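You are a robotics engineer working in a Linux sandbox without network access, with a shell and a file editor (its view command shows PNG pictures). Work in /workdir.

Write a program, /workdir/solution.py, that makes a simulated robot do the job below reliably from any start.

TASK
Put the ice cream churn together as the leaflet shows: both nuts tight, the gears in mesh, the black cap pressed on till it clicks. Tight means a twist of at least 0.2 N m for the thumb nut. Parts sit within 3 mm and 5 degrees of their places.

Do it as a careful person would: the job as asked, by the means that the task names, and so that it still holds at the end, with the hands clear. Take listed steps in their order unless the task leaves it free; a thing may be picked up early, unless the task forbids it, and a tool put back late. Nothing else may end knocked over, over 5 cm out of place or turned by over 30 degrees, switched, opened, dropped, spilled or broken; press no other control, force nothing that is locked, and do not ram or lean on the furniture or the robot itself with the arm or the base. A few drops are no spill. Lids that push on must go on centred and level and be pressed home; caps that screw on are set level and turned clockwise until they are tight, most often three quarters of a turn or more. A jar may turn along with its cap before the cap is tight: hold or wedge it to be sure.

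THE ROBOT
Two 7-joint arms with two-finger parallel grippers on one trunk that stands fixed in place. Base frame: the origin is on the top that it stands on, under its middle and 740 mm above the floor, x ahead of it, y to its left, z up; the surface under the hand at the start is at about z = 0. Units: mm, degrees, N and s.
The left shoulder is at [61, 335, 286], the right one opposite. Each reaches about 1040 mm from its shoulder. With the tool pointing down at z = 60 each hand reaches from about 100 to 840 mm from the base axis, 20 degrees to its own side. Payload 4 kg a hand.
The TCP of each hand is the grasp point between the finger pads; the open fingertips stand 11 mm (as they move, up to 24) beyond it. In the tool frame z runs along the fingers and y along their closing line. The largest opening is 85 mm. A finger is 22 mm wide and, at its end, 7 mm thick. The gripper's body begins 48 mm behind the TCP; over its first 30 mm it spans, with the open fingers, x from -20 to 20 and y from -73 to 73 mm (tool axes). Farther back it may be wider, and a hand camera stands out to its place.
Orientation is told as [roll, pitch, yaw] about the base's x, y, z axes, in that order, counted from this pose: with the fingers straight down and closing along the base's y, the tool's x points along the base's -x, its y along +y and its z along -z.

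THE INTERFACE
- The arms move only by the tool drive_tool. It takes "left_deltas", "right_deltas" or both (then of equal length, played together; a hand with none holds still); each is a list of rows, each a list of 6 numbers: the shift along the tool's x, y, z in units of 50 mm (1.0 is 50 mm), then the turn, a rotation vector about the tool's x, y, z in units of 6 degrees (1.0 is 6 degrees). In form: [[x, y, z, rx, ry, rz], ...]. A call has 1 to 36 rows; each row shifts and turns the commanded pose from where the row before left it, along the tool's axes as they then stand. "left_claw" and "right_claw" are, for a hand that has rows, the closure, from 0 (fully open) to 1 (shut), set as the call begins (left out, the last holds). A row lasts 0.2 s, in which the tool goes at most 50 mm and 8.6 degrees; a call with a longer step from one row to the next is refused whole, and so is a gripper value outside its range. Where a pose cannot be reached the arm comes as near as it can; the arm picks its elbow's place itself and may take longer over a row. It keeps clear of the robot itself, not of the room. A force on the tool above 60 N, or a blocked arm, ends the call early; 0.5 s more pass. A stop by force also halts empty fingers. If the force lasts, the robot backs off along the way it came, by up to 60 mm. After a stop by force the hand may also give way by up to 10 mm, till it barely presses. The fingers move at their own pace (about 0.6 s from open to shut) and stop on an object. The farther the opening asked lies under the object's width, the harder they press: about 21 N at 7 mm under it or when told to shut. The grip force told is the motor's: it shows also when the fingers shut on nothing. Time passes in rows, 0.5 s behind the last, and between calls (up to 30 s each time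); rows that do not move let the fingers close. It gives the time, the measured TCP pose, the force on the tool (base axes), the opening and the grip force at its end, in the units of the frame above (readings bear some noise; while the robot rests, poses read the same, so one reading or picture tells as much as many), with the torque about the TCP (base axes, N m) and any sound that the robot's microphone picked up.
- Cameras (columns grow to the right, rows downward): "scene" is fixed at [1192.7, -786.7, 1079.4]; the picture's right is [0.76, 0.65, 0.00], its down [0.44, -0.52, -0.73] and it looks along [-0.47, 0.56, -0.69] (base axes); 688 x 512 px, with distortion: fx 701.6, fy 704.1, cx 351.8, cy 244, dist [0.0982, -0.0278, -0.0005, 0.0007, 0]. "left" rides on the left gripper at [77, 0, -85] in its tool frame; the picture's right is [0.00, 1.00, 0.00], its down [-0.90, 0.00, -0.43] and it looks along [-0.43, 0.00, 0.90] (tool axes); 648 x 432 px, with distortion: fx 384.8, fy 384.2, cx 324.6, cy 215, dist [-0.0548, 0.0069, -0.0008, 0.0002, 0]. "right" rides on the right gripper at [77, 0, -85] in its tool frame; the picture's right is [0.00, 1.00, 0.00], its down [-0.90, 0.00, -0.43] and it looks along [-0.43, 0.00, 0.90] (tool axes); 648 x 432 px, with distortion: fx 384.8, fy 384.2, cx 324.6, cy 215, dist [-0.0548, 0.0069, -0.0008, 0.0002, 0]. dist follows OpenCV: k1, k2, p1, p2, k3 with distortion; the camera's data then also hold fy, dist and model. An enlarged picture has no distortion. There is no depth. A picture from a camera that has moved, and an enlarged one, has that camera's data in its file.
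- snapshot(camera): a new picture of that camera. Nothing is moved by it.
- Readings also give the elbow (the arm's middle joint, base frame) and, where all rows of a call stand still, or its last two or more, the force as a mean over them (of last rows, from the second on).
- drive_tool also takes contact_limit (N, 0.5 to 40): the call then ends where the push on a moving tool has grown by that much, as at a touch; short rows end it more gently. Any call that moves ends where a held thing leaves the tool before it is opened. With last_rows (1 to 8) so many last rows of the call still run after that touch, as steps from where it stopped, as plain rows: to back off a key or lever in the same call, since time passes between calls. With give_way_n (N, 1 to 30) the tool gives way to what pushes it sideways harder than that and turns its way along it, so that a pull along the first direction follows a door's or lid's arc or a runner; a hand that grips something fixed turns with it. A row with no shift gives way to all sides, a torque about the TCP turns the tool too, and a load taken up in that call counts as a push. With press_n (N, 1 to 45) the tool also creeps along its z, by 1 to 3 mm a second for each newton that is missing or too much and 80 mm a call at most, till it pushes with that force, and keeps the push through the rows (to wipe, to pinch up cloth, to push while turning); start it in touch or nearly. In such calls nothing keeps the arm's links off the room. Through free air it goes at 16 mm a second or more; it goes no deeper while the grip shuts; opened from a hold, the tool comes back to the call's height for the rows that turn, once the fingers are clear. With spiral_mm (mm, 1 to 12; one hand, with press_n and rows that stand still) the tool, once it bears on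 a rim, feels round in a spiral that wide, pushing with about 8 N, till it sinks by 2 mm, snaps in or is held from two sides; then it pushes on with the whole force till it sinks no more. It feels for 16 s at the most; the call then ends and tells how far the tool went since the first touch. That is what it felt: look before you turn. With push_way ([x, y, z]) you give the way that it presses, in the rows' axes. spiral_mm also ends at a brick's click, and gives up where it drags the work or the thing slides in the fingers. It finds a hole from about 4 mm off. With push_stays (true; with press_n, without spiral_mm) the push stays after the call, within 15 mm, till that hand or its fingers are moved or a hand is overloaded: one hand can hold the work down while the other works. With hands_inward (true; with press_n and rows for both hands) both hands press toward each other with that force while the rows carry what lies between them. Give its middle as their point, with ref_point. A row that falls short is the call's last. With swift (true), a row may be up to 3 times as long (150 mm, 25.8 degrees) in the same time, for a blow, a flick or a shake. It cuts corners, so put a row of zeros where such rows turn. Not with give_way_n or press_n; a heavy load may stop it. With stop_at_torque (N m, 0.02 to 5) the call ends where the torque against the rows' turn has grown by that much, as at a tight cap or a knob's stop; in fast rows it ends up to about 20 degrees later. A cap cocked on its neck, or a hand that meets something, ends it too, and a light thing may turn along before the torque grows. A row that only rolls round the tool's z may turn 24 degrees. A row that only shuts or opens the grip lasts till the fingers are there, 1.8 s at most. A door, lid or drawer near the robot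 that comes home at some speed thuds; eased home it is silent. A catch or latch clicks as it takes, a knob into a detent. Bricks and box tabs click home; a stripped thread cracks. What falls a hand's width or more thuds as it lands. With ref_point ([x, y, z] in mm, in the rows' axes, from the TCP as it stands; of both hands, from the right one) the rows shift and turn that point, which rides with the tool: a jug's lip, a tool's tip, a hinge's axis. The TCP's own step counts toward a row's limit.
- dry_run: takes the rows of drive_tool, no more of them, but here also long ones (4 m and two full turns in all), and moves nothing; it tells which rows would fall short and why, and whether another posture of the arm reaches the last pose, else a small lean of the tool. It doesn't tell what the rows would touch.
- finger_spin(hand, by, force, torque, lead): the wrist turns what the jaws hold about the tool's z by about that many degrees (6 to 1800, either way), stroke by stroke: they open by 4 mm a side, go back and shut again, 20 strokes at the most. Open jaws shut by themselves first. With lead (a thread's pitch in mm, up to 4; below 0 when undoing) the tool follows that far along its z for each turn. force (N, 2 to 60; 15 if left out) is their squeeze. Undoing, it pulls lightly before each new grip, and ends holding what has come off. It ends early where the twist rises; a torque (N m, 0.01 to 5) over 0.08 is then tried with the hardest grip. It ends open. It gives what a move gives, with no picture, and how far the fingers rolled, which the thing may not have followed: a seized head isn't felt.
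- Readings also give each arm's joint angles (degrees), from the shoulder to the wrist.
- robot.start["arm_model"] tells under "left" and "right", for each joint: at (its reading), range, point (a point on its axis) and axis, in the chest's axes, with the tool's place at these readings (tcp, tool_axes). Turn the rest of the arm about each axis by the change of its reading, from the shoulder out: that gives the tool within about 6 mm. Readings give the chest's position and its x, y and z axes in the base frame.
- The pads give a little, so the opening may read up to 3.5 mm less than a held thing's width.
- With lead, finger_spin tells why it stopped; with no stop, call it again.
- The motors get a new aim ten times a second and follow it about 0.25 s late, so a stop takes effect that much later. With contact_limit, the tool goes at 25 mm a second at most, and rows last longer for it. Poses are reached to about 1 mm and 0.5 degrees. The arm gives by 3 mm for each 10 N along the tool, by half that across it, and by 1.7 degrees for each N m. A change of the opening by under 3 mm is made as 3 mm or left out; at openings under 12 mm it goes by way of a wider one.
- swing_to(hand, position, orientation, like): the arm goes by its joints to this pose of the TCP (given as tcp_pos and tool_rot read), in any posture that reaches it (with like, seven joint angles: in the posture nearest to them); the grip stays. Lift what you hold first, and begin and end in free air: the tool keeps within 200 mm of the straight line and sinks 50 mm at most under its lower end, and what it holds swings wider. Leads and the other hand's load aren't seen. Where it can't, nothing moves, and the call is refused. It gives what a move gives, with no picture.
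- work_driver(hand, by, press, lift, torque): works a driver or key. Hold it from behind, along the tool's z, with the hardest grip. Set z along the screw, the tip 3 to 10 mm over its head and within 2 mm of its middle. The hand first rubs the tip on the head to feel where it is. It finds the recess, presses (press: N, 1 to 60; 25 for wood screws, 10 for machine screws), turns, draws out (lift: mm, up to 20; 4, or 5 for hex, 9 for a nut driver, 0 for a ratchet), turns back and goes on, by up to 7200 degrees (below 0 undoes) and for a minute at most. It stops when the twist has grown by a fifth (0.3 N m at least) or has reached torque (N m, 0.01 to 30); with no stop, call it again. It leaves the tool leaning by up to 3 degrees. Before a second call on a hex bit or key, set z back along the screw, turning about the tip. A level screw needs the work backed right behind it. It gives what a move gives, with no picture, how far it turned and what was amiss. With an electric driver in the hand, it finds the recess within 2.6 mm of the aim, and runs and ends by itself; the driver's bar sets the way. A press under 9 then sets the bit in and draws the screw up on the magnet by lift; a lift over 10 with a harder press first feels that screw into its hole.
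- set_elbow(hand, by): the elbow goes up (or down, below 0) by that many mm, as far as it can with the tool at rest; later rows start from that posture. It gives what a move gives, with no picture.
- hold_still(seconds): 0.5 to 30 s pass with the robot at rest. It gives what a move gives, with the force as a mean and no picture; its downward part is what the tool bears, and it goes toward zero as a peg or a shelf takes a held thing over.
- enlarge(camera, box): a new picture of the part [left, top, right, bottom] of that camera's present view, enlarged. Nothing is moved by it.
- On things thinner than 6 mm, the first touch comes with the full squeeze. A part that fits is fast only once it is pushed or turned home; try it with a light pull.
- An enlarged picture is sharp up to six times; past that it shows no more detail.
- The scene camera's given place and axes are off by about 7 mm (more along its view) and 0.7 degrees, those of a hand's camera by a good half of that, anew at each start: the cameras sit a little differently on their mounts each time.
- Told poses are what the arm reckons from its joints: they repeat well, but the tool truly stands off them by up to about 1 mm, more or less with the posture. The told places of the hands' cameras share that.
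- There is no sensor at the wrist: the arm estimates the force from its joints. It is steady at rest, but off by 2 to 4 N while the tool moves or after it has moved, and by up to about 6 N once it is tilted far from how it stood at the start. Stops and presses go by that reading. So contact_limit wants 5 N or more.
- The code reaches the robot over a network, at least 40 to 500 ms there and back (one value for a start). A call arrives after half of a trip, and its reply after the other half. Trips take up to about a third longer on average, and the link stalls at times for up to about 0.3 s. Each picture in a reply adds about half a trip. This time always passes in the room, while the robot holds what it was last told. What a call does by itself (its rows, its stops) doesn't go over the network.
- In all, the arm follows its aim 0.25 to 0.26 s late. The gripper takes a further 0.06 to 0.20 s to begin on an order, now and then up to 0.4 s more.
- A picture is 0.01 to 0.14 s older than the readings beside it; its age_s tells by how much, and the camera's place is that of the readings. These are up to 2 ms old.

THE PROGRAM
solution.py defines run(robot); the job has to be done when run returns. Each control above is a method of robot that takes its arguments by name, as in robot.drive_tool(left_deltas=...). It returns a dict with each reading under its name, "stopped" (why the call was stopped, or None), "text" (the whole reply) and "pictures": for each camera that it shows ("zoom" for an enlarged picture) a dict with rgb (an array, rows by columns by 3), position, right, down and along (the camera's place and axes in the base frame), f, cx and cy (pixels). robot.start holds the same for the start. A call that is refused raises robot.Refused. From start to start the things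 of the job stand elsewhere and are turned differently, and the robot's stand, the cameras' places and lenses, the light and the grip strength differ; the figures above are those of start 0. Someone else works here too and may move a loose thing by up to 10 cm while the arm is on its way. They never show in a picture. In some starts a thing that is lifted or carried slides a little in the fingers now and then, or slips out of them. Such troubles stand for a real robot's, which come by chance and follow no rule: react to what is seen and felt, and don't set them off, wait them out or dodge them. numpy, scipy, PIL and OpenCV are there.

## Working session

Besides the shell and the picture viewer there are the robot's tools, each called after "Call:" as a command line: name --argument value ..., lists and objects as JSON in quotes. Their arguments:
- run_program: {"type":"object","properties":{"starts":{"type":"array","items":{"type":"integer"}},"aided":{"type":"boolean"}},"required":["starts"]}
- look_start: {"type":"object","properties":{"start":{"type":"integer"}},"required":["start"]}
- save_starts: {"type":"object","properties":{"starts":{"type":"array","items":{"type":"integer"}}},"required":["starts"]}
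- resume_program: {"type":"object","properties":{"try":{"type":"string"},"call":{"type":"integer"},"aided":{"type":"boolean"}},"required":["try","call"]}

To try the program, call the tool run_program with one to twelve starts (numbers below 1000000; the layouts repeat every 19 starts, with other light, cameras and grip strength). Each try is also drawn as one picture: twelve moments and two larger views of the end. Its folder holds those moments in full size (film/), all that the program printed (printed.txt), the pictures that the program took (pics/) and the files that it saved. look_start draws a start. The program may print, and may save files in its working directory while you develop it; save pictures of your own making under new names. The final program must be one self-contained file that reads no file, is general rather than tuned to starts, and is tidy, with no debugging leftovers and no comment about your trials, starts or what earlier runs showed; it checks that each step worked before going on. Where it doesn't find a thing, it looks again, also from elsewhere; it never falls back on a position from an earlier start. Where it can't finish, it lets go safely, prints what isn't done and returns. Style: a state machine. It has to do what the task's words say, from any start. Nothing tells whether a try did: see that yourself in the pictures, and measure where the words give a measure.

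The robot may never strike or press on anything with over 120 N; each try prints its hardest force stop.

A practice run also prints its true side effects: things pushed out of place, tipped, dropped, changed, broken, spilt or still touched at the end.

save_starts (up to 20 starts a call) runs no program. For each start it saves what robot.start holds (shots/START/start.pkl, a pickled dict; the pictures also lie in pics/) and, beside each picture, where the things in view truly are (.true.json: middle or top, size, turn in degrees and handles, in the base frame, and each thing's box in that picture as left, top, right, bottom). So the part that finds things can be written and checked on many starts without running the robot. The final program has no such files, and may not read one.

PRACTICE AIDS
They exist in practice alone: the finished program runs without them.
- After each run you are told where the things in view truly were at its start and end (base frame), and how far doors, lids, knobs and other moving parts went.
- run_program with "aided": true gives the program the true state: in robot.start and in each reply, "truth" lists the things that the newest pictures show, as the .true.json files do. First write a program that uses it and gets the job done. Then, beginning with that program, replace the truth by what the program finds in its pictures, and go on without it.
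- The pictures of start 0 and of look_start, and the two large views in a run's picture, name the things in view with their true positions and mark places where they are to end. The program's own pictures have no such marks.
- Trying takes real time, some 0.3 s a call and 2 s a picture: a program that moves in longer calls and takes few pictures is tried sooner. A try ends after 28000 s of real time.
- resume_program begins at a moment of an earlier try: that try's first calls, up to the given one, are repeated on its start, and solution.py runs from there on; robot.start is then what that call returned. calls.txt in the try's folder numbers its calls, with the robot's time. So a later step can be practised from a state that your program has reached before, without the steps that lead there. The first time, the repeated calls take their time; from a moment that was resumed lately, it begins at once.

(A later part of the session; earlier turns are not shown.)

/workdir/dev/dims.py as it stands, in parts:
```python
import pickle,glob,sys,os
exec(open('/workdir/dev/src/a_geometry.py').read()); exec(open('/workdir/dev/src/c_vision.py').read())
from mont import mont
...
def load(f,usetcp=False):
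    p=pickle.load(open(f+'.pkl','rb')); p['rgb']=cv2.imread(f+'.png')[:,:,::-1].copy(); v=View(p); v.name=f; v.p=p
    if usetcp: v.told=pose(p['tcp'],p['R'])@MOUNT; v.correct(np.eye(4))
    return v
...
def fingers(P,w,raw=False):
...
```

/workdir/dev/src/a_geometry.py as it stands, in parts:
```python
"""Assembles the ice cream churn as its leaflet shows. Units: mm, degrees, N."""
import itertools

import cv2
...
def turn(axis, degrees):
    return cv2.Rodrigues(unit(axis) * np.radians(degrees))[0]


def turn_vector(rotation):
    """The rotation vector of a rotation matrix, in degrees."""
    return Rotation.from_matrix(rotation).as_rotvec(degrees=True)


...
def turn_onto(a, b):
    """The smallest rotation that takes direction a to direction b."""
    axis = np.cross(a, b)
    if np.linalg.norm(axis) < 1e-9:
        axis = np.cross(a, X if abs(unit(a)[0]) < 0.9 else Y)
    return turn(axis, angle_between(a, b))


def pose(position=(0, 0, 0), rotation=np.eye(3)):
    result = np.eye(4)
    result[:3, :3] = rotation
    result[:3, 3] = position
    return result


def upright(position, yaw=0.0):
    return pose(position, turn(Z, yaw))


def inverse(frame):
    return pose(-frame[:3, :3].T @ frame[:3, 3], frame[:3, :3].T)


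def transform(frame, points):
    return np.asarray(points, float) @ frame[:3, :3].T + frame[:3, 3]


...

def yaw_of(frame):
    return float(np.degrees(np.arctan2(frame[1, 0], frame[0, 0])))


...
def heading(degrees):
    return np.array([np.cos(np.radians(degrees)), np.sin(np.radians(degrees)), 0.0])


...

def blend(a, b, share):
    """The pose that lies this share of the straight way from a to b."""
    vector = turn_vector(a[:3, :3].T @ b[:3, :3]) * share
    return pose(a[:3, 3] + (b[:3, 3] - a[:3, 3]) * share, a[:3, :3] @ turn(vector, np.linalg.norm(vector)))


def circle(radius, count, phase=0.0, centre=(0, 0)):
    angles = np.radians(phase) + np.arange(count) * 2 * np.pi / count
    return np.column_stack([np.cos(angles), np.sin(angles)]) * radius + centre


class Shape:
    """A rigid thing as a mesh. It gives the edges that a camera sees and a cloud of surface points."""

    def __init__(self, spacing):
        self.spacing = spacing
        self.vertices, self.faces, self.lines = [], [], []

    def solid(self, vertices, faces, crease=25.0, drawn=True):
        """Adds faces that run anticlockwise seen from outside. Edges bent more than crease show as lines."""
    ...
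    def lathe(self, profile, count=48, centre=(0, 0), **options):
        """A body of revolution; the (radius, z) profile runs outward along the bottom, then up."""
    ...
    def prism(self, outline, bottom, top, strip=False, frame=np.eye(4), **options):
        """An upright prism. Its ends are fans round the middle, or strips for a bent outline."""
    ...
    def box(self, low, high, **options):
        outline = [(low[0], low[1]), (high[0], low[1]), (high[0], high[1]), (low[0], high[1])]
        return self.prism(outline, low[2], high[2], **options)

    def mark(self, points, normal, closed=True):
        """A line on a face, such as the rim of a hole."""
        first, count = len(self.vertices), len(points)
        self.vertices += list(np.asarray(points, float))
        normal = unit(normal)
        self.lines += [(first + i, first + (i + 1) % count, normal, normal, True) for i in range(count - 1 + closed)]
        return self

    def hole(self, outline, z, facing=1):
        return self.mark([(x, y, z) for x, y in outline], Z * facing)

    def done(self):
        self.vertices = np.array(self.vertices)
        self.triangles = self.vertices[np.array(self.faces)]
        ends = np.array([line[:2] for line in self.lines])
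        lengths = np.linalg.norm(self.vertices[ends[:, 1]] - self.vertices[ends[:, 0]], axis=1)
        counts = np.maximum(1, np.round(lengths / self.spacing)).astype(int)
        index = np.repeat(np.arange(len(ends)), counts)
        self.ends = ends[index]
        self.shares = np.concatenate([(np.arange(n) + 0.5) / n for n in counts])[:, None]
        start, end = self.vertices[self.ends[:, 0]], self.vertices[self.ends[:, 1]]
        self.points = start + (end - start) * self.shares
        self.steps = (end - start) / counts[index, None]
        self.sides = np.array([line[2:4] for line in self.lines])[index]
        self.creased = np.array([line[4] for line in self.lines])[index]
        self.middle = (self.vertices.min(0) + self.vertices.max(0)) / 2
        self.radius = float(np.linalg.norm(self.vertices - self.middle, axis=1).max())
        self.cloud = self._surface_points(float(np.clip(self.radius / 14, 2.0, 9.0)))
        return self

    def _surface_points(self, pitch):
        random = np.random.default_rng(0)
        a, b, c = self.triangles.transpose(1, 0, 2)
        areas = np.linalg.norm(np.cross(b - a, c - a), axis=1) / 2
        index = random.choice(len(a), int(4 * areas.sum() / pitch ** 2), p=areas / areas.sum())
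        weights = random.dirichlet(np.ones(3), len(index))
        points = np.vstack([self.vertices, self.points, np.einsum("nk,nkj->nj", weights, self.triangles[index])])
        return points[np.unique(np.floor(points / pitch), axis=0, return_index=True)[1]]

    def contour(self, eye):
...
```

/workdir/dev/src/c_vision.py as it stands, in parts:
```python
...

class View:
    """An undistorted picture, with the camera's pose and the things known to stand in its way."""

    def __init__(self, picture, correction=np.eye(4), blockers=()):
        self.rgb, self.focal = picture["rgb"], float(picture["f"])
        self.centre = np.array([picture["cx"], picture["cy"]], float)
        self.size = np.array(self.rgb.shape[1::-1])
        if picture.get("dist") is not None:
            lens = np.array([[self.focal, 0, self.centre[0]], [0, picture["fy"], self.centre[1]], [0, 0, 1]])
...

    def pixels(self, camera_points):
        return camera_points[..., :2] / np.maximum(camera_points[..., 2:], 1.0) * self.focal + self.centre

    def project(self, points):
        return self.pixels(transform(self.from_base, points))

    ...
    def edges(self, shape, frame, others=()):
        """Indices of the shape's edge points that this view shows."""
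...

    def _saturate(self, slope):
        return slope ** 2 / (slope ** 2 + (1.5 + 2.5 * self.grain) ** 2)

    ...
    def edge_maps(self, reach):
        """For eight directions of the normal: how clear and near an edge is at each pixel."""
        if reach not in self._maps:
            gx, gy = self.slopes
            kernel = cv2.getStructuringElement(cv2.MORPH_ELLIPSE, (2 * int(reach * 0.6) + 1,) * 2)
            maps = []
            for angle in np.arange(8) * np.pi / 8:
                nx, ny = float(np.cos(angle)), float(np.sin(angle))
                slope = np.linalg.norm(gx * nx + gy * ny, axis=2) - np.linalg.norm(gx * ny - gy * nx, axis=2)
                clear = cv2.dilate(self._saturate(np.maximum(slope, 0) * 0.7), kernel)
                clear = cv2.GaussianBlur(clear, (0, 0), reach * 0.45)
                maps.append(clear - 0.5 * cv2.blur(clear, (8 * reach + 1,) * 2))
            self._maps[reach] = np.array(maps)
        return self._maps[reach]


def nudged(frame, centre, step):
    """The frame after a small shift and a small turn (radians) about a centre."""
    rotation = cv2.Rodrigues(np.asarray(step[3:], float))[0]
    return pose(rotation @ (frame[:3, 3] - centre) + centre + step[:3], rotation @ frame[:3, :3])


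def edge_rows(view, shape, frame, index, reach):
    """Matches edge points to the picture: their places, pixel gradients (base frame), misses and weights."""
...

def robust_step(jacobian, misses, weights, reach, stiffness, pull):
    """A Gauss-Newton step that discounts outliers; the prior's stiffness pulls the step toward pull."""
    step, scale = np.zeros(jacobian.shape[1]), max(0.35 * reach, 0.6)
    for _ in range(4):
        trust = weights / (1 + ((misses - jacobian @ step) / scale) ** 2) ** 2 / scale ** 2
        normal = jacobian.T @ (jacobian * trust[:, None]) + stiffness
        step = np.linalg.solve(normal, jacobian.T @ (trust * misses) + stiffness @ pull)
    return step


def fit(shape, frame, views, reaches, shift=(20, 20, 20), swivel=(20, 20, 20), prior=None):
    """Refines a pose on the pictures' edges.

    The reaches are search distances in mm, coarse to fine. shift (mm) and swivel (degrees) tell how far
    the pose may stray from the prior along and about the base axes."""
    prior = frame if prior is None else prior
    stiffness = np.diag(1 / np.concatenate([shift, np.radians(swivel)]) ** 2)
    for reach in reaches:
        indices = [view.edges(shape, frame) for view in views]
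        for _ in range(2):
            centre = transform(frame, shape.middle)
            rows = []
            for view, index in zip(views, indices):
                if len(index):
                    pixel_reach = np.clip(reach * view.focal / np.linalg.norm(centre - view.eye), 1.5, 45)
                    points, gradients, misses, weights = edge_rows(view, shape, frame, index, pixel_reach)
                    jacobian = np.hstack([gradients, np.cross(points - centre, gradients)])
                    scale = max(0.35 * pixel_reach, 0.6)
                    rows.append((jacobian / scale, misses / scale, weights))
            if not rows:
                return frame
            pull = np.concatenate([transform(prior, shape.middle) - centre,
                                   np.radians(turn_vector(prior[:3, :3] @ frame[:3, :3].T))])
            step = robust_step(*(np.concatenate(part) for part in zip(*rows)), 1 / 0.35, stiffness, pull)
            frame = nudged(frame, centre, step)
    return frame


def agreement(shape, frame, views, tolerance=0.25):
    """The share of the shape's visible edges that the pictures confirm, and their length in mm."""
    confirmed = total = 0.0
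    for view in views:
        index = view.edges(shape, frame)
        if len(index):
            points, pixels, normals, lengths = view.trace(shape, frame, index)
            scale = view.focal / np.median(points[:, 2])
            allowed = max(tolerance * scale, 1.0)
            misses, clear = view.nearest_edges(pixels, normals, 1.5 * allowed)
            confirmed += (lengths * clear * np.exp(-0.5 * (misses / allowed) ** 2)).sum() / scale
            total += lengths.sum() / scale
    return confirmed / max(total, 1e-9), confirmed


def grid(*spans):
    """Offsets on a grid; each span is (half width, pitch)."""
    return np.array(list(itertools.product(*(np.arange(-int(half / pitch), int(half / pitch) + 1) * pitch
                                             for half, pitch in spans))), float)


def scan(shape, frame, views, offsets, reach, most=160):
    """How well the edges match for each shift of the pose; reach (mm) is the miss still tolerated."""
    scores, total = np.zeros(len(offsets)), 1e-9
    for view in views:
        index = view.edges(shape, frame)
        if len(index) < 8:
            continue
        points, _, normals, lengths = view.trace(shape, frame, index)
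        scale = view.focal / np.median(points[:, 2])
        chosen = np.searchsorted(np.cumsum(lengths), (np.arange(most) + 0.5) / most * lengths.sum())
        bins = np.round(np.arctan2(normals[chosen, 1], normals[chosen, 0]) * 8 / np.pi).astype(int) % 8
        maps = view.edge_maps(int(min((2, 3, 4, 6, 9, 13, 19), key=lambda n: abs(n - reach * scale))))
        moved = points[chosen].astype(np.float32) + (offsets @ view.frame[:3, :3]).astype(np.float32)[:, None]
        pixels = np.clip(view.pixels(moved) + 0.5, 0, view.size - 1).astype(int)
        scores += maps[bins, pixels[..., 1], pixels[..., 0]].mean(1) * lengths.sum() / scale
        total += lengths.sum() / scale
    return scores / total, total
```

View /tmp/a.png

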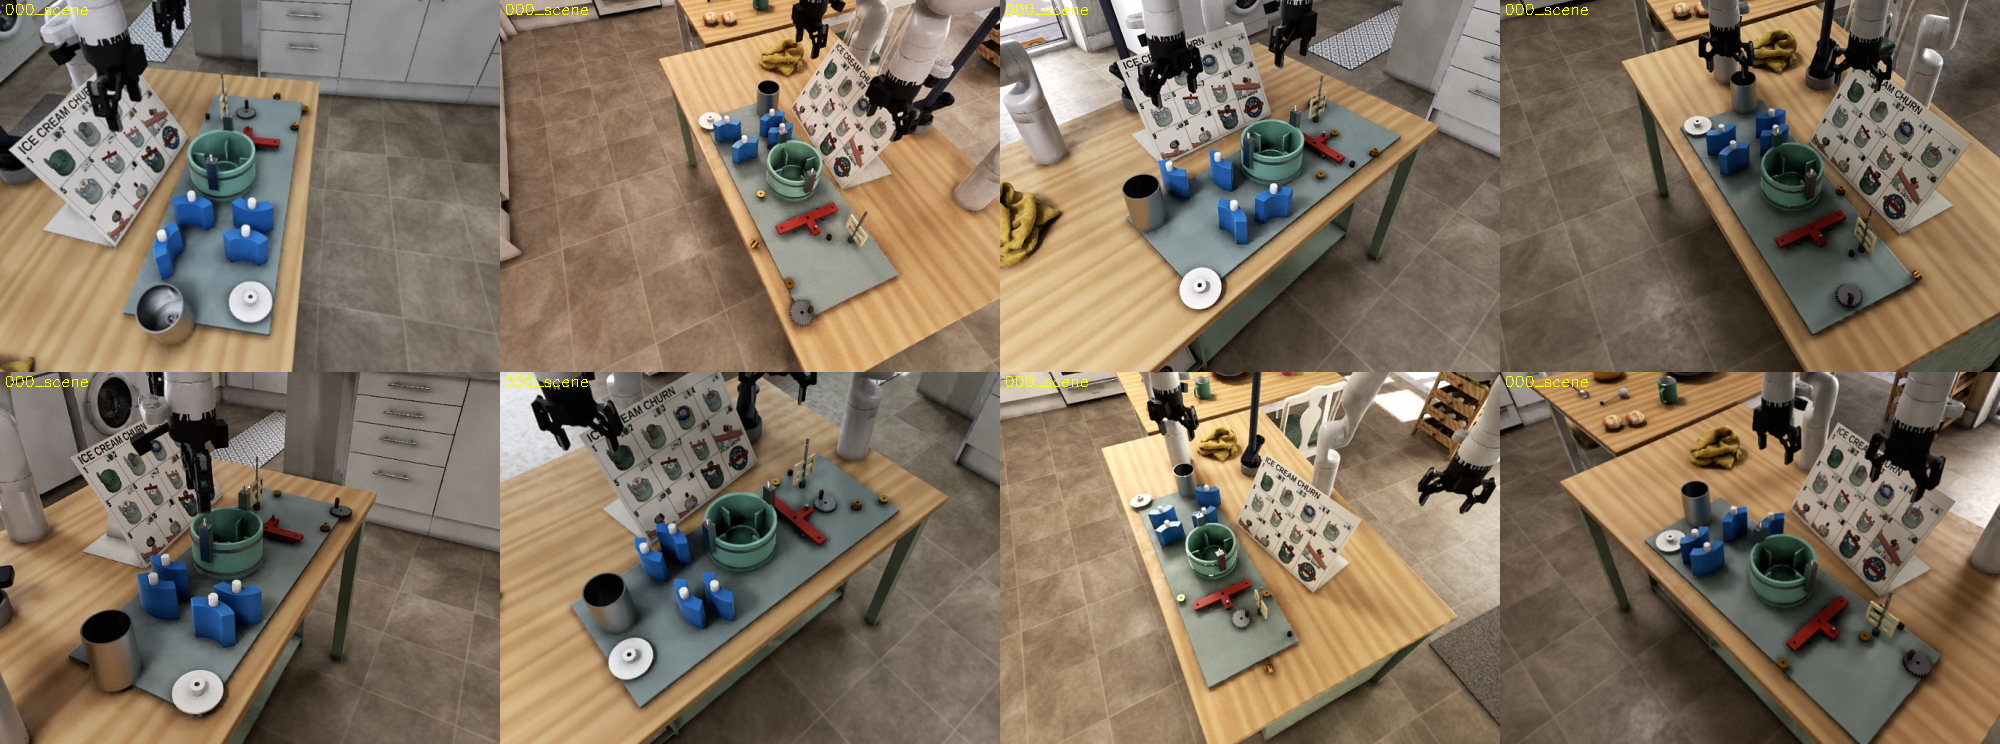

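```bash
cd /workdir/dev/src; python3 - <<'E'
s=open('a_geometry.py').read()
s=s.replace('''    def __init__(self, spacing):
        self.spacing = spacing
''','''    def __init__(self, spacing):
        self.spacing = spacing
''')
s=s.replace('''        self.cloud = self._surface_points(float(np.clip(self.radius / 14, 2.0, 9.0)))
        return self
''','''        self.cloud = np.vstack([self.points[self.creased], self._surface_points(2 * self.spacing)])
        self.sparse = thinned(self.cloud, max(self.radius / 8, 3.0))
        return self
''')
s=s.replace('''        points = np.vstack([self.vertices, self.points, np.einsum("nk,nkj->nj", weights, self.triangles[index])])
        return points[np.unique(np.floor(points / pitch), axis=0, return_index=True)[1]]
''','''        return thinned(np.vstack([self.vertices, np.einsum("nk,nkj->nj", weights, self.triangles[index])]), pitch)
''')
s=s.replace('''class Shape:''','''def thinned(points, pitch):
    return points[np.unique(np.floor(points / pitch), axis=0, return_index=True)[1]]


def grid(*spans):
    """Offsets on a grid; each span is (half width, pitch)."""
    return np.array(list(itertools.product(*(np.arange(-int(half / pitch), int(half / pitch) + 1) * pitch
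                                             for half, pitch in spans))), float)


class Shape:''')
s=s.replace('''def yaw_of(frame):''','''def spun(frame, degrees):
    """The frame turned about its own z axis."""
    return frame @ upright((0, 0, 0), degrees)


def yaw_of(frame):''')
s=s.replace('''def blend(a, b, share):''','''def twist_between(a, b):
    return float(np.linalg.norm(turn_vector(a[:3, :3].T @ b[:3, :3])))


def blend(a, b, share):''')
s=s.replace('import itertools\n','import functools\nimport itertools\n')
open('a_geometry.py','w').write(s)
s=open('c_vision.py').read()
i=s.index('def grid('); j=s.index('def scan(')
s=s[:i]+s[j:]
open('c_vision.py','w').write(s)
E
cat > b_parts.py <<'E'


# ---------------------------------------------------------------- the gripper and the kit

DOWN = np.diag([-1.0, 1.0, -1.0])
CAMERA_MOUNT = pose((77, 0, -84.7), turn(Y, -25.5) @ turn(Z, 90))
FULL_OPENING = 85.2
BOARD_TOP = 11.0
BOARD_MIDDLE, BOARD_HALF = np.array([0.0, -30.0]), np.array([400.0, 150.0])
STUD_X, PIN_Y = 88.0, 42.3


def fingertip(opening):
    """How far the fingertips stand beyond the TCP; the linkage moves them out as it shuts."""
    return np.sqrt(57.5 ** 2 - (opening / 2 - 5.7) ** 2) - 33.0


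@functools.lru_cache(maxsize=256)
def gripper_boxes(opening):
    """The half of the hand on the tool's +y side as boxes: their frames and half sizes, the finger first."""
    half, tip = opening / 2, fingertip(opening)
    knuckle, heel = np.array([half + 7.5, tip - 44.5]), np.array([half + 25.5, tip - 51.0])
    boxes = []
    for low, high in (((-11, half, tip - 37.4), (11, half + 6.7, tip)),
                      ((-8, half + 6, tip - 42), (8, half + 11.8, tip - 7.5))):
        boxes.append((pose(np.add(low, high) / 2), np.subtract(high, low) / 2))
    for start, end, half_width in ((knuckle, heel, 13.5), (knuckle, (13.2, -77.5), 19.0),
                                   (heel, (np.interp(opening, (0, 45, 85), (55.5, 61.5, 62)),
                                           np.interp(opening, (0, 45, 85), (-63.8, -75, -87.6))), 14.0)):
        along = np.subtract(end, start)
        boxes.append((pose((0, *(start + along / 2)), turn(X, np.degrees(np.arctan2(along[1], along[0])))),
                      np.array([half_width, np.linalg.norm(along) / 2 + 5.5, 6.5])))
    for low, high in (((-15, 0, -100), (15, 40, -49)), ((-54, 0, -125), (94, 17, -83)),
                      ((-38, 0, -150), (38, 38, -100)), ((-48, 0, -360), (48, 48, -150))):
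        boxes.append((pose(np.add(low, high) / 2), np.subtract(high, low) / 2))
    return np.array([box[0] for box in boxes]), np.array([box[1] for box in boxes])


@functools.lru_cache(maxsize=256)
def gripper_corners(opening):
    signs = np.array(list(itertools.product((-1, 1), repeat=3)))
    corners = np.vstack([transform(frame, signs * half) for frame, half in zip(*gripper_boxes(opening))])
    return np.vstack([corners, corners * (1, -1, 1)])


def gripper_gap(points, opening, most=30.0):
    """The least distance from the hand to points given in the tool frame; below 0 inside it."""
    points = np.column_stack([points[:, 0], np.abs(points[:, 1]), points[:, 2]])
    points = points[(np.abs(points[:, 0] - 20) < 74 + most) & (points[:, 1] < 75 + most) & (points[:, 2] < 25 + most)]
    least = most
    for frame, half in zip(*gripper_boxes(round(opening))):
        outside = np.abs((points - frame[:3, 3]) @ frame[:3, :3]) - half
        outside = outside[np.maximum(np.maximum(outside[:, 0], outside[:, 1]), outside[:, 2]) < least]
        if len(outside):
            distances = np.linalg.norm(np.maximum(outside, 0), axis=1) + np.minimum(outside.max(1), 0)
            least = min(least, float(distances.min()))
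    return least


@functools.lru_cache(maxsize=64)
def finger_shape(opening):
    """Both fingers, roughly: what they hide from the hand's camera."""
    shape = Shape(6.0)
    frames, halves = gripper_boxes(opening)
    for side, (frame, half) in itertools.product((0, 180), zip(frames[:5], halves[:5] + 0.4)):
        shape.box(-half, half, frame=upright((0, 0, 0), side) @ frame)
    return shape.done()


def pad_shape(opening):
    """Both finger pads, exactly: the mark by which a hand's camera is calibrated."""
    shape, tip = Shape(1.0), fingertip(opening)
    corner = circle(4.8, 24, 0, (6.12, tip - 4.8))[:7]
    outline = [(-10.92, tip - 37.33), (10.92, tip - 37.33), *corner, *corner[::-1] * (-1, 1)]
    for side in (1, -1):
        shape.prism(outline, opening / 2, opening / 2 + 6.64, frame=pose((0, 0, 0), turn(Z, 90 + 90 * side) @ turn(X, 90)))
        seam = side * (opening / 2 + 1.57)
        shape.mark([(10.92, seam, tip - 37.33), (10.92, seam, tip - 4.8)], X, closed=False)
    return shape.done()


def toothed(count, flank):
    """A gear's outline with a tooth on its x axis; flank lists (radius, half thickness) from root to tip."""
    tooth = np.array([(r, -half) for r, half in flank] + flank[::-1])
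    return np.vstack([tooth @ turn(Z, 360 * k / count)[:2, :2].T for k in range(count)])


def pail_shape():
    shape = Shape(2.5).lathe([(0, 0), (85, 0), (85, 105), (78.8, 105), (76.7, 103), (76.7, 12), (46.9, 12),
                              (46.9, 25.8), (44.6, 25.8), (42.6, 24.1), (42.6, 12), (0, 12)], crease=15)
    for yaw in (0, 90, 180, 270):
        shape.box((46.2, -2.9, 12), (76.7, 2.9, 84.5), frame=upright((0, 0, 0), yaw))
    for side in (1, -1):
        shape.box((78.9, -11.8, 60), (98, 11.8, 149.8), frame=upright((0, 0, 0), 90 - 90 * side))
        shape.lathe([(0, 149.8), (3, 149.8), (3, 166.8), (2, 168), (0, 168)], 16, (side * STUD_X, 0))
    return shape.done()


def board_shape():
    """The board under the pail, with the bridge's rests and the paddle's holder, in the pail's frame."""
    shape = Shape(4.0).box((*(BOARD_MIDDLE - BOARD_HALF), -BOARD_TOP), (*(BOARD_MIDDLE + BOARD_HALF), 0))
    for y in (-75, 15):
        shape.box((133, y - 5, 0), (177, y + 5, 10), drawn=False)
    shape.lathe([(0, 0), (9, 0), (9, 22), (0, 22)], 16, (265, 55)).done()
    rim = np.any(np.abs(shape.cloud[:, :2] - BOARD_MIDDLE) > BOARD_HALF - 0.1, axis=1)
    shape.cloud = shape.cloud[(shape.cloud[:, 2] > 1) | rim]
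    return shape


def leaflet_shape():
    shape = Shape(6.0).box((-210, -2, 0), (210, 0, 297), frame=pose((0, -94, 0), turn(X, -27)))
    return shape.box((-170, -90, 0), (170, 96, 3), drawn=False).done()


def canister_shape():
    return Shape(2.0).lathe([(0, 0), (42, 0), (42, 115), (38.8, 115), (38.8, 5), (11.2, 5), (11.2, 16.5),
                             (7.4, 16.5), (4.3, 13), (4.3, 5), (0, 5)]).done()


def block_shape():
    """A freezer block; its origin lies under the knob and its x axis points away from the canister."""
    outer = [74.8 * heading(angle)[:2] for angle in np.linspace(-41.3, 41.3, 13)]
    inner = [49.1 * heading(angle)[:2] for angle in np.linspace(39.1, -39.1, 13)]
    shape = Shape(2.0).prism(np.array(outer + inner) - (62, 0), 0, 83, strip=True)
    return shape.lathe([(0, 83), (8.8, 83), (8.8, 103), (7.2, 105), (0, 105)], 24).done()


def paddle_shape():
    shape = Shape(1.2).lathe([(0, 0), (2.5, 0), (4, 2), (4, 144.8), (0, 144.8)], 16)
    shape.prism(circle(2.8 * 2 ** 0.5, 4, 45), 144.8, 164.6)
    for yaw in (0, 180):
        shape.box((30.5, -2.3, 25), (36.5, 2.3, 95), frame=upright((0, 0, 0), yaw))
        for z in (25, 54.5, 84):
            shape.box((4, -2.3, z), (30.5, 2.3, z + 11), frame=upright((0, 0, 0), yaw))
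    return shape.done()


def lid_shape():
    shape = Shape(1.5).lathe([(0, 0), (36, 0), (38, 7), (44, 7), (44, 11), (13, 11), (13, 27), (0, 27)])
    return shape.hole(circle(4.65, 24), 27).done()


def bridge_shape():
    shape = Shape(1.5).box((-102, -14, 0), (102, 14, 10)).box((-13, 14, 0), (13, 56, 10))
    for x, radius in ((-STUD_X, 3.55), (0, 4.8), (STUD_X, 3.55)):
        shape.hole(circle(radius, 20, 0, (x, 0)), 10).hole(circle(radius, 20, 0, (x, 0)), 0, -1)
    return shape.lathe([(0, 10), (4, 10), (4, 28.2), (2.3, 30), (0, 30)], 20, (0, PIN_Y)).done()


def nut_shape():
    shape = Shape(0.8).prism(circle(13, 12), 5, 15, crease=40).hole(circle(3.3, 12), 15)
    return shape.lathe([(0, 0), (7, 0), (7, 5), (0, 5)], 24).hole(circle(4.4, 24), 0, -1).done()


def gear_shape():
    shape = Shape(0.8).prism(toothed(12, [(9.2, 1.53), (12, 1.23), (14, 0.53)]), 0, 9)
    shape.lathe([(0, 9), (8, 9), (8, 20.5), (7.5, 21), (0, 21)], 24, crease=50)
    return shape.hole(circle(3 * 2 ** 0.5, 4, 45), 21).hole(circle(3 * 2 ** 0.5, 4, 45), 0, -1).done()


def crank_shape():
    shape = Shape(1.5).prism(toothed(30, [(27.3, 1.56), (30, 1.29), (32, 0.55)]), 0, 9)
    shape.hole(circle(4.2, 24), 9).hole(circle(4.2, 24), 0, -1)
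    return shape.lathe([(0, 9), (6, 9), (6, 36.8), (4, 40), (0, 40)], 20, (20, 0)).done()


def cap_shape():
    shape = Shape(0.6).lathe([(0, 0), (7.5, 0), (7.5, 14), (4, 17), (0, 17)], 32)
    return shape.hole(circle(4.2, 24), 0, -1).done()


def pinches(width, low, high, yaws, centre=(0, 0), radius=0.0, cost=0.0):
    """All ways to pinch a stretch of a part, from z = low to high, that is this wide along each closing yaw.

    Each row holds the tool's pose in the part's frame, the width, the tool's slant from the part's axis,
    how far the pads sit to the side, and a cost that grows as the pads cover less of the stretch."""
    rows, stretch = [], np.linspace(low - high, high - low, 25) / 2
    for slant, reach, side in itertools.product(range(-165, 181, 15), (-2, 0, 2, 4, 6, 9, 12),
                                                (-8, -5, -2.5, 0, 2.5, 5, 8)):
        rotation = turn(Y, slant) @ DOWN
        depth, across = reach - stretch * rotation[2, 2], np.abs(stretch * rotation[2, 0] - side)
        cover = np.mean((depth > 0.4) & (across < 10.6) & (across - depth < 8.3)) * (high - low)
        if cover < 3.5:
            continue
        tool = pose((0, 0, (low + high) / 2), rotation) @ pose((side, 0, reach - fingertip(width)))
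        price = cost + 4 * max(1 - cover / min(high - low, 16), 0) + 0.12 * abs(side) + 0.15 * max(4 - reach, 0)
        for yaw in yaws:
            placed = upright((*centre, 0), yaw - 90) @ pose((0, radius, 0)) @ tool
            rows += [(placed @ pose((0, 0, 0), turn(Z, flip)), width, abs(slant), abs(side), price)
                     for flip in ((0, 180) if radius else (0,))]
    return rows


class Kind:
    """What a part is, how it may be held and lie, and where it goes. Heights count from the pail's foot."""

    def __init__(self, name, shape, tint, period, grips, seat, entry, slant=30, rests=(0,), push=8.0):
        self.name, self.shape, self.tint = name, shape, tint
        self.period = period  # the turn about its axis after which it looks the same; 0 if round
        self.seat, self.entry = seat, entry  # its foot when home, and when it first meets what takes it
        self.slant = slant  # how far the tool may lean from its axis while it is put in
        self.rests = rests  # tilts at which it may be set down to be taken anew
        self.push = push
        self.tools, self.widths, self.slants, self.sides, self.costs = (np.array(column) for column in zip(*grips))
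        self._free = {}

    def can_pinch(self, index):
        """Whether the fingers of this grip meet nothing else of the part."""
        if index not in self._free:
            points = transform(inverse(self.tools[index]), self.shape.cloud)
            self._free[index] = all(gripper_gap(points + (0, 0, back), min(self.widths[index] + extra, 85), 2) > 0.4
                                    for extra, back in ((3, 0), (9, 0), (9, 15)))
        return self._free[index]


ROUND = range(0, 360, 15)
CANISTER = Kind("canister", canister_shape(), "steel", 0, pinches(5, 91, 115, range(0, 360, 20), radius=39.6),
                seat=12, entry=105)
BLOCK = Kind("freezer block", block_shape(), "blue", 360, pinches(17.6, 84, 103, ROUND), seat=12, entry=115, slant=45)
PADDLE = Kind("paddle", paddle_shape(), "cream", 180,
              pinches(5.6, 145, 165, range(0, 360, 90)) + pinches(8, 122, 144, range(0, 360, 30), cost=1.5),
              seat=17, entry=120, slant=60)
LID = Kind("lid", lid_shape(), "white", 0, pinches(26, 11, 27, ROUND), seat=120, entry=182, push=15.0)
BRIDGE = Kind("bridge", bridge_shape(), "red", 360,
              pinches(70, 0, 10, (90, 270), (0, 21))
              + [grip for x in (-30, 30) for grip in pinches(28, 0, 10, (90, 270), (x, 0), cost=1.5)],
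              seat=150, entry=182)
NUT = Kind("thumb nut", nut_shape(), "brass", 30, pinches(25.1, 5, 15, range(15, 360, 30)),
           seat=160, entry=168, slant=0, rests=(0, 90, 100))
GEAR = Kind("small gear", gear_shape(), "brass", 90,
            pinches(16, 9, 21, ROUND) + pinches(27.3, 0, 9, range(15, 360, 30), cost=1.0),
            seat=160, entry=182, slant=15, rests=(0, 15, 30, 115))
CRANK = Kind("crank gear", crank_shape(), "grey", 360,
             pinches(63.8, 0, 9, range(6, 360, 12)) + pinches(12, 17, 37, ROUND, (20, 0), cost=1.5),
             seat=160, entry=181, slant=15)
CAP = Kind("black cap", cap_shape(), "black", 0, pinches(15, 0, 14, ROUND), seat=169, entry=180, slant=0,
           rests=(0, 90))
LEAFLET_ORDER = [CANISTER, BLOCK, BLOCK, BLOCK, BLOCK, PADDLE, LID, BRIDGE, NUT, NUT, GEAR, CRANK, CAP]
PAIL_SHAPE, BOARD_SHAPE, LEAFLET_SHAPE = pail_shape(), board_shape(), leaflet_shape()
E
cd ..; cat > t1.py <<'E'
import time,resource
t=time.time()
for f in ('a_geometry','b_parts','c_vision'): exec(open(f'/workdir/dev/src/{f}.py').read())
print(time.time()-t, resource.getrusage(0).ru_maxrss/1e3)
print(CAMERA_MOUNT.round(3), fingertip(85.4),fingertip(0))
for k in dict.fromkeys(LEAFLET_ORDER): print(k.name,len(k.tools),len(k.shape.cloud),len(k.shape.sparse),len(k.shape.triangles),len(k.shape.points))
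for s in (PAIL_SHAPE,BOARD_SHAPE,LEAFLET_SHAPE): print(len(s.cloud))
E
python3 t1.py
```

```text
13.895514488220215 146.772
[[  0.     -0.903  -0.431  77.   ]
 [  1.      0.      0.      0.   ]
 [  0.     -0.431   0.903 -84.7  ]
 [  0.      0.      0.      1.   ]] 11.014202253363628 24.216780755299403
canister 39168 5063 616 864 6816
freezer block 26112 2132 343 244 1648
paddle 17504 3467 152 240 3464
lid 25632 2583 444 576 1704
bridge 5868 3132 78 152 1316
thumb nut 11736 1224 302 144 624
small gear 35976 2184 365 432 1816
crank gear 54852 2588 383 840 2168
black cap 25632 1043 134 192 1200
10268
1715
2140
```

```bash
cd /workdir/dev/src; python3 - <<'E'
s=open('b_parts.py').read()
i=s.index('def pinches('); j=s.index('ROUND = ')
s=s[:i]+'''class Pinch:
    """A stretch of a part, from z = low to high, that is this wide along each of the closing yaws."""

    def __init__(self, width, low, high, yaws, centre=(0, 0), radius=0.0, cost=0.0):
        self.width, self.low, self.high, self.cost = width, low, high, cost
        self.frames = np.array([upright((*centre, 0), yaw - 90) @ upright((0, radius, (low + high) / 2), flip)
                                for yaw in yaws for flip in ((0, 180) if radius else (0,))])

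    def grips(self):
        """The tool's poses in the part's frame, and for each: width, slant from the part's axis,
        how far the pads sit to the side, and a cost that grows as the pads cover less of the stretch."""
        length = self.high - self.low
        stretch, tools, notes = np.linspace(-length, length, 25) / 2, [], []
        for slant in range(-165, 181, 15):
            rotation = turn(Y, slant) @ DOWN
            for reach, side in itertools.product((-2, 0, 2, 4, 6, 9, 12), (-8, -5, -2.5, 0, 2.5, 5, 8)):
                depth, across = reach - stretch * rotation[2, 2], np.abs(stretch * rotation[2, 0] - side)
                cover = np.count_nonzero((depth > 0.4) & (across < 10.6) & (across - depth < 8.3)) / 25 * length
                if cover >= 3.5:
                    cost = 4 * max(1 - cover / min(length, 16), 0) + 0.12 * abs(side) + 0.15 * max(4 - reach, 0)
                    tools.append(pose(rotation @ (side, 0, reach - fingertip(self.width)), rotation))
                    notes.append((self.width, abs(slant), abs(side), self.cost + cost))
        return (self.frames[:, None] @ np.array(tools)).reshape(-1, 4, 4), np.tile(notes, (len(self.frames), 1))


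class Kind:
    """What a part is, how it may be held and lie, and where it goes. Heights count from the pail's foot."""

    def __init__(self, name, shape, tint, period, pinches, seat, entry, slant=30, rests=(0,), push=8.0):
        self.name, self.shape, self.tint, self.pinches = name, shape, tint, pinches
        self.period = period  # the turn about its axis after which it looks the same; 0 if round
        self.seat, self.entry = seat, entry  # its foot when home, and when it first meets what takes it
        self.slant = slant  # how far the tool may lean from its axis while it is put in
        self.rests = rests  # tilts at which it may be set down to be taken anew
        self.push = push

    def grips(self):
        tools, notes = zip(*(pinch.grips() for pinch in self.pinches))
        return np.concatenate(tools), *np.concatenate(notes).T

    def can_pinch(self, grip, width):
        """Whether the fingers of this grip meet nothing else of the part."""
        points = transform(inverse(grip), self.shape.cloud)
        return all(gripper_gap(points + (0, 0, back), min(width + extra, 85), 2) > 0.4
                   for extra, back in ((3, 0), (9, 0), (9, 15)))


ROUND = range(0, 360, 15)
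CANISTER = Kind("canister", canister_shape(), "steel", 0, [Pinch(5, 91, 115, range(0, 360, 20), radius=39.6)],
                seat=12, entry=105)
BLOCK = Kind("freezer block", block_shape(), "blue", 360, [Pinch(17.6, 84, 103, ROUND)], seat=12, entry=115, slant=45)
PADDLE = Kind("paddle", paddle_shape(), "cream", 180,
              [Pinch(5.6, 145, 165, range(0, 360, 90)), Pinch(8, 122, 144, range(0, 360, 30), cost=1.5)],
              seat=17, entry=120, slant=60)
LID = Kind("lid", lid_shape(), "white", 0, [Pinch(26, 11, 27, ROUND)], seat=120, entry=182, push=15.0)
BRIDGE = Kind("bridge", bridge_shape(), "red", 360,
              [Pinch(70, 0, 10, (90, 270), (0, 21)), *(Pinch(28, 0, 10, (90, 270), (x, 0), cost=1.5) for x in (-30, 30))],
              seat=150, entry=182)
NUT = Kind("thumb nut", nut_shape(), "brass", 30, [Pinch(25.1, 5, 15, range(15, 360, 30))],
           seat=160, entry=168, slant=0, rests=(0, 90, 100))
GEAR = Kind("small gear", gear_shape(), "brass", 90,
            [Pinch(16, 9, 21, ROUND), Pinch(27.3, 0, 9, range(15, 360, 30), cost=1.0)],
            seat=160, entry=182, slant=15, rests=(0, 15, 30, 115))
CRANK = Kind("crank gear", crank_shape(), "grey", 360,
             [Pinch(63.8, 0, 9, range(6, 360, 12)), Pinch(12, 17, 37, ROUND, (20, 0), cost=1.5)],
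             seat=160, entry=181, slant=15)
CAP = Kind("black cap", cap_shape(), "black", 0, [Pinch(15, 0, 14, ROUND)], seat=169, entry=180, slant=0,
           rests=(0, 90))
LEAFLET_ORDER = [CANISTER, BLOCK, BLOCK, BLOCK, BLOCK, PADDLE, LID, BRIDGE, NUT, NUT, GEAR, CRANK, CAP]
PAIL = Kind("pail", pail_shape(), "green", 180, [], 0, 0)
BOARD = Kind("board", board_shape(), None, 360, [], 0, 0)
LEAFLET = Kind("leaflet", leaflet_shape(), "white", 360, [], 0, 0)


class Thing:
    """One thing in the room; its frame is None while its place is unknown."""

    def __init__(self, kind, frame=None):
        self.kind, self.shape, self.frame = kind, kind.shape, frame
        self.home = False

    def middle(self):
        return transform(self.frame, self.shape.middle)
'''
open('b_parts.py','w').write(s)

s=open('c_vision.py').read()
i=s.index('class View:'); j=s.index('    def pixels(self')
s=s[:i]+'''class Camera:
    """An ideal camera at a pose, with the things known to stand in its way as (shape, frame) pairs."""

    def __init__(self, frame, focal=385.0, centre=(324, 216), size=(648, 432), blockers=()):
        self.focal, self.centre, self.size = float(focal), np.array(centre, float), np.array(size)
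        self.blockers = list(blockers)
        self.place(frame)

    def place(self, frame):
        self.frame, self.from_base, self.eye = frame, inverse(frame), frame[:3, 3]

'''+s[j:]
i=s.index('    def _saturate(')
s=s[:i]+'''
class View(Camera):
    """An undistorted picture; correction is the camera's true pose in the frame of its told pose."""

    def __init__(self, picture, correction=np.eye(4), blockers=()):
        axes = Rotation.from_matrix(np.column_stack([picture["right"], picture["down"], picture["along"]]))
        self.told, self.rgb = pose(picture["position"], axes.as_matrix()), picture["rgb"]
        size = self.rgb.shape[1::-1]
        super().__init__(self.told @ correction, picture["f"], (picture["cx"], picture["cy"]), size, blockers)
        if picture.get("dist") is not None:
            lens = np.array([[self.focal, 0, self.centre[0]], [0, picture["fy"], self.centre[1]], [0, 0, 1]])
            ideal = lens.copy()
            ideal[1, 1] = self.focal
            maps = cv2.initUndistortRectifyMap(lens, np.array(picture["dist"], float), None, ideal, size, cv2.CV_32FC1)
            self.rgb = cv2.remap(self.rgb, *maps, cv2.INTER_CUBIC, borderMode=cv2.BORDER_REPLICATE)
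        tone = cv2.GaussianBlur((self.rgb.astype(np.float32) / 255 + 0.02) ** 0.8 * 255, (0, 0), 0.9)
        self.slopes = [cv2.Sobel(tone, cv2.CV_32F, dx, 1 - dx, scale=1 / 8) for dx in (1, 0)]
        self.grain = float(np.percentile(np.linalg.norm(self.slopes[0], axis=2)[::4, ::4], 35))
        self._maps = {}

'''+s[i:]
s=s.replace('''            self._maps[reach] = np.array(maps)''','''            self._maps[reach] = np.array(maps, np.float16)''')
s=s.replace('''maps[bins, pixels[..., 1], pixels[..., 0]].mean(1)''','''maps[bins, pixels[..., 1], pixels[..., 0]].mean(1, np.float32)''')
open('c_vision.py','w').write(s)
E
cat > d_hand.py <<'E'


# ---------------------------------------------------------------- arms

UPPER_ARM, FOREARM, WRIST = 420.8, 314.3, 309.5


class Trouble(Exception):
    """A step didn't go as planned."""


class Slipped(Trouble):
    """The held part has left the fingers."""


def attitude(tool):
    """A tool's lean from straight down, as a rotation vector, and its yaw."""
    lean = turn_onto(-Z, tool[:3, 2])
    return np.append(turn_vector(lean), yaw_of(lean.T @ tool[:3, :3] @ DOWN))


def tool_at(position, lean_and_yaw):
    lean = lean_and_yaw[:3]
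    return pose(position, turn(lean, np.linalg.norm(lean)) @ turn(Z, lean_and_yaw[3]) @ DOWN)


class Hand:
    """One arm with its gripper and camera."""

    def __init__(self, robot, side):
        self.robot, self.side, self.sign = robot, side, 1 if side == "left" else -1
        self.shoulder = np.add(robot.start["chest position"], robot.start["arm_model"][side]["point"][1])
        self.correction = np.eye(4)
        self.load = None  # the thing in the fingers
        self.hold = None  # its pose in the tool frame
        self._read(robot.start)
        self.tool = self.told

    def _read(self, reply):
        def reading(name):
            return np.array(reply[f"{self.side}_{name}"], float)

        self.reply = reply
        rotation = Rotation.from_euler("xyz", reading("tool_rot"), degrees=True).as_matrix()
        self.told = pose(reading("tcp_pos"), rotation @ DOWN)
        self.width, self.force, self.elbow = float(reading("width")), reading("wrist_force"), reading("elbow")
        self.roll = self.sign * reading("joint angles")[6]

    def call(self, control, **arguments):
        """Runs a control of the robot that leaves the tool at a place known only from the readings."""
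        self._read(getattr(self.robot, control)(**arguments))
        self.tool = self.told
        return self.reply

    def posture(self, tools):
        """With the elbow up: the wrist's distance from the shoulder, its bend and roll, and the elbow's place."""
        axes = tools[..., :3, :3]
        reach = tools[..., :3, 3] - WRIST * axes[..., 2] - self.shoulder
        span = np.linalg.norm(reach, axis=-1, keepdims=True)
        along = np.minimum((span ** 2 + UPPER_ARM ** 2 - FOREARM ** 2) / (2 * span), UPPER_ARM)
        up = Z - reach * reach[..., 2:] / span ** 2
        elbow = reach / span * along + up / np.linalg.norm(up, axis=-1, keepdims=True) * np.sqrt(UPPER_ARM ** 2 - along ** 2)
        x, y, z = np.moveaxis(np.einsum("...ij,...i->...j", axes, reach - elbow), -1, 0)
        return span[..., 0], np.degrees(np.arctan2(np.hypot(x, y), z)), np.degrees(np.arctan2(y, x)), elbow + self.shoulder

    def strain(self, tools):
        """A cost that grows toward the arm's limits and is infinite past them."""
        span, bend, roll, _ = self.posture(tools)
        across = -self.sign * tools[..., 1, 3]
        nearness = np.array([(span - 660) / 62, (360 - span) / 80, (bend - 92) / 19, (35 - bend) / 20,
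                             (np.abs(roll) - 120) / 40, (across - 100) / 200])
        return np.where(nearness.max(0) > 1, np.inf, (np.maximum(nearness, 0) ** 2).sum(0))

    def drive(self, poses, opening=None, **options):
        """Goes through the poses, one a row. Returns why it was stopped, if it was."""
        if opening is not None:
            options[f"{self.side}_claw"] = float(np.clip(1 - opening / FULL_OPENING, 0, 1))
        for first in range(0, len(poses), 36):
            chunk = poses[first:first + 36]
            steps = [inverse(a) @ b for a, b in zip([self.tool, *chunk], chunk)]
            rows = [np.concatenate([step[:3, 3] / 50, turn_vector(step[:3, :3]) / 6]).tolist() for step in steps]
            stopped = self.call("drive_tool", **{f"{self.side}_deltas": rows}, **options)["stopped"]
            if self.load and (opening is None or opening < 1):
                self.check_load()
            if stopped:
                return stopped
            if any("out of reach" in key for key in self.reply) and gap(self.told, chunk[-1]) + twist_between(self.told, chunk[-1]) > 5:
                raise Trouble(f"the {self.side} arm can't reach")
            if gap(self.told, chunk[-1]) < 3 and twist_between(self.told, chunk[-1]) < 1.5 and "press_n" not in options:
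                self.tool = chunk[-1]
        return None

    def check_load(self):
        if self.width < 1.5:
            thing, self.load = self.load, None
            thing.frame = None
            raise Slipped(f"the {thing.kind.name} slipped out of the fingers")

    def follow(self, path, pace=40.0, opening=None, **options):
        """Follows straight lines through the poses, easing in and out, at no more than pace mm a row."""
        path = [self.tool, *path]
        rows = np.cumsum([0] + [max(gap(a, b) / pace, twist_between(a, b) / 7.5, 1e-6) for a, b in zip(path, path[1:])])
        count = int(np.ceil(rows[-1])) + (2 if rows[-1] > 1 else 0)
        speeds = np.minimum(np.minimum(np.arange(count), np.arange(count)[::-1]) / 3 + 0.34, 1)
        places = np.interp(np.cumsum(speeds) / speeds.sum() * rows[-1], rows, np.arange(len(path)))
        poses = [blend(path[min(int(t), len(path) - 2)], path[min(int(t), len(path) - 2) + 1], t - min(int(t), len(path) - 2))
                 for t in places]
        return self.drive(poses + [path[-1]], opening, **options)

    def move(self, path, pace=40.0, opening=None):
        """A move through free air."""
        stopped = self.follow(path, pace, opening)
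        if stopped:
            raise Trouble(f"the {self.side} arm was stopped: {stopped}")

    def feel_to(self, goal, limit=7.0):
        """A slow straight move that ends at a touch. Tells whether it touched."""
        return bool(self.follow([goal], 5.0, contact_limit=limit))

    def set_opening(self, opening):
        self.drive([self.tool], opening)

    def raise_elbow(self):
        sag = self.posture(self.told)[3][2] - self.elbow[2]
        if sag > 12:
            tool = self.tool
            self.call("set_elbow", hand=self.side, by=float(sag + 10))
            self.tool = tool if gap(tool, self.told) < 3 else self.told

    def camera(self, tool, blockers=()):
        """The hand's camera as it would stand at a pose of the tool."""
        own = [(finger_shape(round(self.width)), tool)]
        if self.load:
            own.append((self.load.shape, tool @ self.hold))
        return Camera(tool @ CAMERA_MOUNT @ self.correction, blockers=[*own, *blockers])

    def look(self, target=None, span=None, blockers=()):
        """A picture: the whole view, or enlarged so that it shows span mm round the target."""
        if target is None:
            picture = self.robot.snapshot(camera=self.side)["pictures"][self.side]
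        else:
            camera = self.camera(self.tool)
            half = np.clip(camera.focal * span / 2 / np.linalg.norm(target - camera.eye), 34, 216) * np.array([1.5, 1])
            middle = np.clip(camera.project(target), half, camera.size - half)
            box = [int(round(n)) for n in (*(middle - half), *(middle + half))]
            picture = self.robot.enlarge(camera=self.side, box=box)["pictures"]["zoom"]
        view = View(picture, self.correction)
        self.tool = view.told @ inverse(CAMERA_MOUNT)
        view.blockers = self.camera(self.tool, blockers).blockers
        return view

    def calibrate(self):
        """Finds how the camera truly sits from the pads that it sees. Returns how well they then match."""
        self.correction = np.eye(4)
        self.set_opening(FULL_OPENING)
        sights = [(pad_shape(self.width), self.look(transform(self.tool, (0, y, -4)), 50)) for y in (46, -46)]
        self.set_opening(34)
        self.drive([self.tool] * 2)
        sights.append((pad_shape(self.width), self.look(transform(self.tool, (0, 0, 5)), 50)))
        for _, view in sights:
            view.place(CAMERA_MOUNT)
            view.blockers = []
        offsets = grid((9, 1), (9, 1), (12, 1.5)) @ CAMERA_MOUNT[:3, :3].T
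        scores = sum(scan(shape, np.eye(4), [view], offsets, 0.8)[0] for shape, view in sights)
        results = []
        for offset in peaks(offsets, scores, 3, 2.5):
            frame = fit_together(sights, pose(offset), (1.5, 1, 0.7, 0.5, 0.4, 0.3), (4, 4, 4), (0.5, 0.5, 0.5))
            results.append((np.mean([agreement(shape, frame, [view], 0.12)[0] for shape, view in sights]), frame))
        match, frame = max(results, key=lambda result: result[0])
        self.correction = inverse(CAMERA_MOUNT) @ inverse(frame) @ CAMERA_MOUNT
        return match
E
python3 - <<'E'
s=open('/workdir/dev/src/c_vision.py').read()
i=s.index('def fit(shape'); j=s.index('def agreement(')
s=s[:i]+'''def fit_together(sights, frame, reaches, shift=(20, 20, 20), swivel=(20, 20, 20), prior=None, axes=np.eye(3)):
    """Refines the pose that the shapes share on the pictures' edges; sights are (shape, view) pairs.

    The reaches are search distances in mm, coarse to fine. shift (mm) and swivel (degrees) tell how far
    the pose may stray from the prior along and about the given axes."""
    prior, middle = frame if prior is None else prior, sights[0][0].middle
    both = np.kron(np.eye(2), axes)
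    stiffness = both @ np.diag(1 / np.concatenate([shift, np.radians(swivel)]) ** 2) @ both.T
    for reach in reaches:
        indices = [view.edges(shape, frame) for shape, view in sights]
        for _ in range(2):
            centre = transform(frame, middle)
            rows = []
            for (shape, view), index in zip(sights, indices):
                if len(index):
                    pixel_reach = np.clip(reach * view.focal / np.linalg.norm(centre - view.eye), 1.5, 45)
                    points, gradients, misses, weights = edge_rows(view, shape, frame, index, pixel_reach)
                    jacobian = np.hstack([gradients, np.cross(points - centre, gradients)])
                    scale = max(0.35 * pixel_reach, 0.6)
                    rows.append((jacobian / scale, misses / scale, weights))
            if not rows:
                return frame
            pull = np.concatenate([transform(prior, middle) - centre,
                                   np.radians(turn_vector(prior[:3, :3] @ frame[:3, :3].T))])
            frame = nudged(frame, centre, robust_step(*(np.concatenate(part) for part in zip(*rows)), stiffness, pull))
    return frame


def fit(shape, frame, views, reaches, *limits, **options):
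    return fit_together([(shape, view) for view in views], frame, reaches, *limits, **options)


'''+s[j:]
i=s.index('def robust_step('); j=s.index('def fit_together(')
s=s[:i]+'''def robust_step(jacobian, misses, weights, stiffness, pull):
    """A Gauss-Newton step that discounts outliers; the prior's stiffness pulls the step toward pull."""
    step = np.zeros(jacobian.shape[1])
    for _ in range(4):
        trust = weights / (1 + (misses - jacobian @ step) ** 2) ** 2
        normal = jacobian.T @ (jacobian * trust[:, None]) + stiffness
        step = np.linalg.solve(normal, jacobian.T @ (trust * misses) + stiffness @ pull)
    return step


'''+s[j:]
s+='''

def peaks(places, scores, count, apart):
    """The best-scoring places that lie some way apart."""
    chosen, scores = [], np.array(scores, float)
    while len(chosen) < count and np.isfinite(scores).any():
        chosen.append(places[np.argmax(scores)])
        scores[np.linalg.norm(places - chosen[-1], axis=1) < apart] = -np.inf
    return chosen
'''
open('/workdir/dev/src/c_vision.py','w').write(s)
E
cd ..; cat > t1.py <<'E'
import time,resource,pickle
t=time.time()
for f in ('a_geometry','b_parts','c_vision','d_hand'): exec(open(f'/workdir/dev/src/{f}.py').read())
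print(time.time()-t, resource.getrusage(0).ru_maxrss/1e3)
for k in dict.fromkeys(LEAFLET_ORDER):
    t=time.time(); g=k.grips(); print(k.name,len(g[0]),round(time.time()-t,2))
class R: pass
for s in (0,4,15):
    r=R(); r.start=pickle.load(open(f'../shots/{s}/start.pkl','rb'))
    for side in ('left','right'):
        h=Hand(r,side); print(side,h.posture(h.tool),h.roll,h.elbow,r.start[side+'_joint angles'][5])
E
python3 t1.py
```

```text
1.0385534763336182 94.756
canister 39168 0.04
freezer block 26112 0.04
paddle 17504 0.07
lid 25632 0.04
bridge 5868 0.1
thumb nut 11736 0.04
small gear 35976 0.07
crank gear 54852 0.07
black cap 25632 0.04
left (array(544.89262245), np.float64(74.63242618957527), np.float64(-149.7712722969328), array([184.44729598, 263.07772904, 681.29278481])) 139.0 [220.  315.9 675. ] 75.6
right (array(536.7743008), np.float64(74.04584945917182), np.float64(-179.99499067058727), array([ 196.50672758, -335.04615208,  684.4910259 ])) 165.7 [ 202. -267.  677.] 75.8
left (array(610.02337567), np.float64(89.75881337919787), np.float64(-146.46515723466575), array([190.77493147, 249.68885391, 677.06789363])) 141.6 [209.9 276.2 675. ] 90.0
right (array(566.49304497), np.float64(82.36600678898408), np.float64(-170.95522792148228), array([ 187.05910473, -354.42801112,  687.15301021])) 149.5 [ 220.8 -249.9  665.9] 86.5
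left (array(617.85631016), np.float64(91.32844369012655), np.float64(137.78082569283234), array([175.49834293, 441.85707684, 675.41338226])) -130.5 [199.  417.9 673.1] 92.0
right (array(550.51615743), np.float64(88.66089031318553), np.float64(143.65739555539565), array([ 104.95826252, -303.05389259,  703.31087305])) -140.6 [ 119. -322.  702.] 88.7
```

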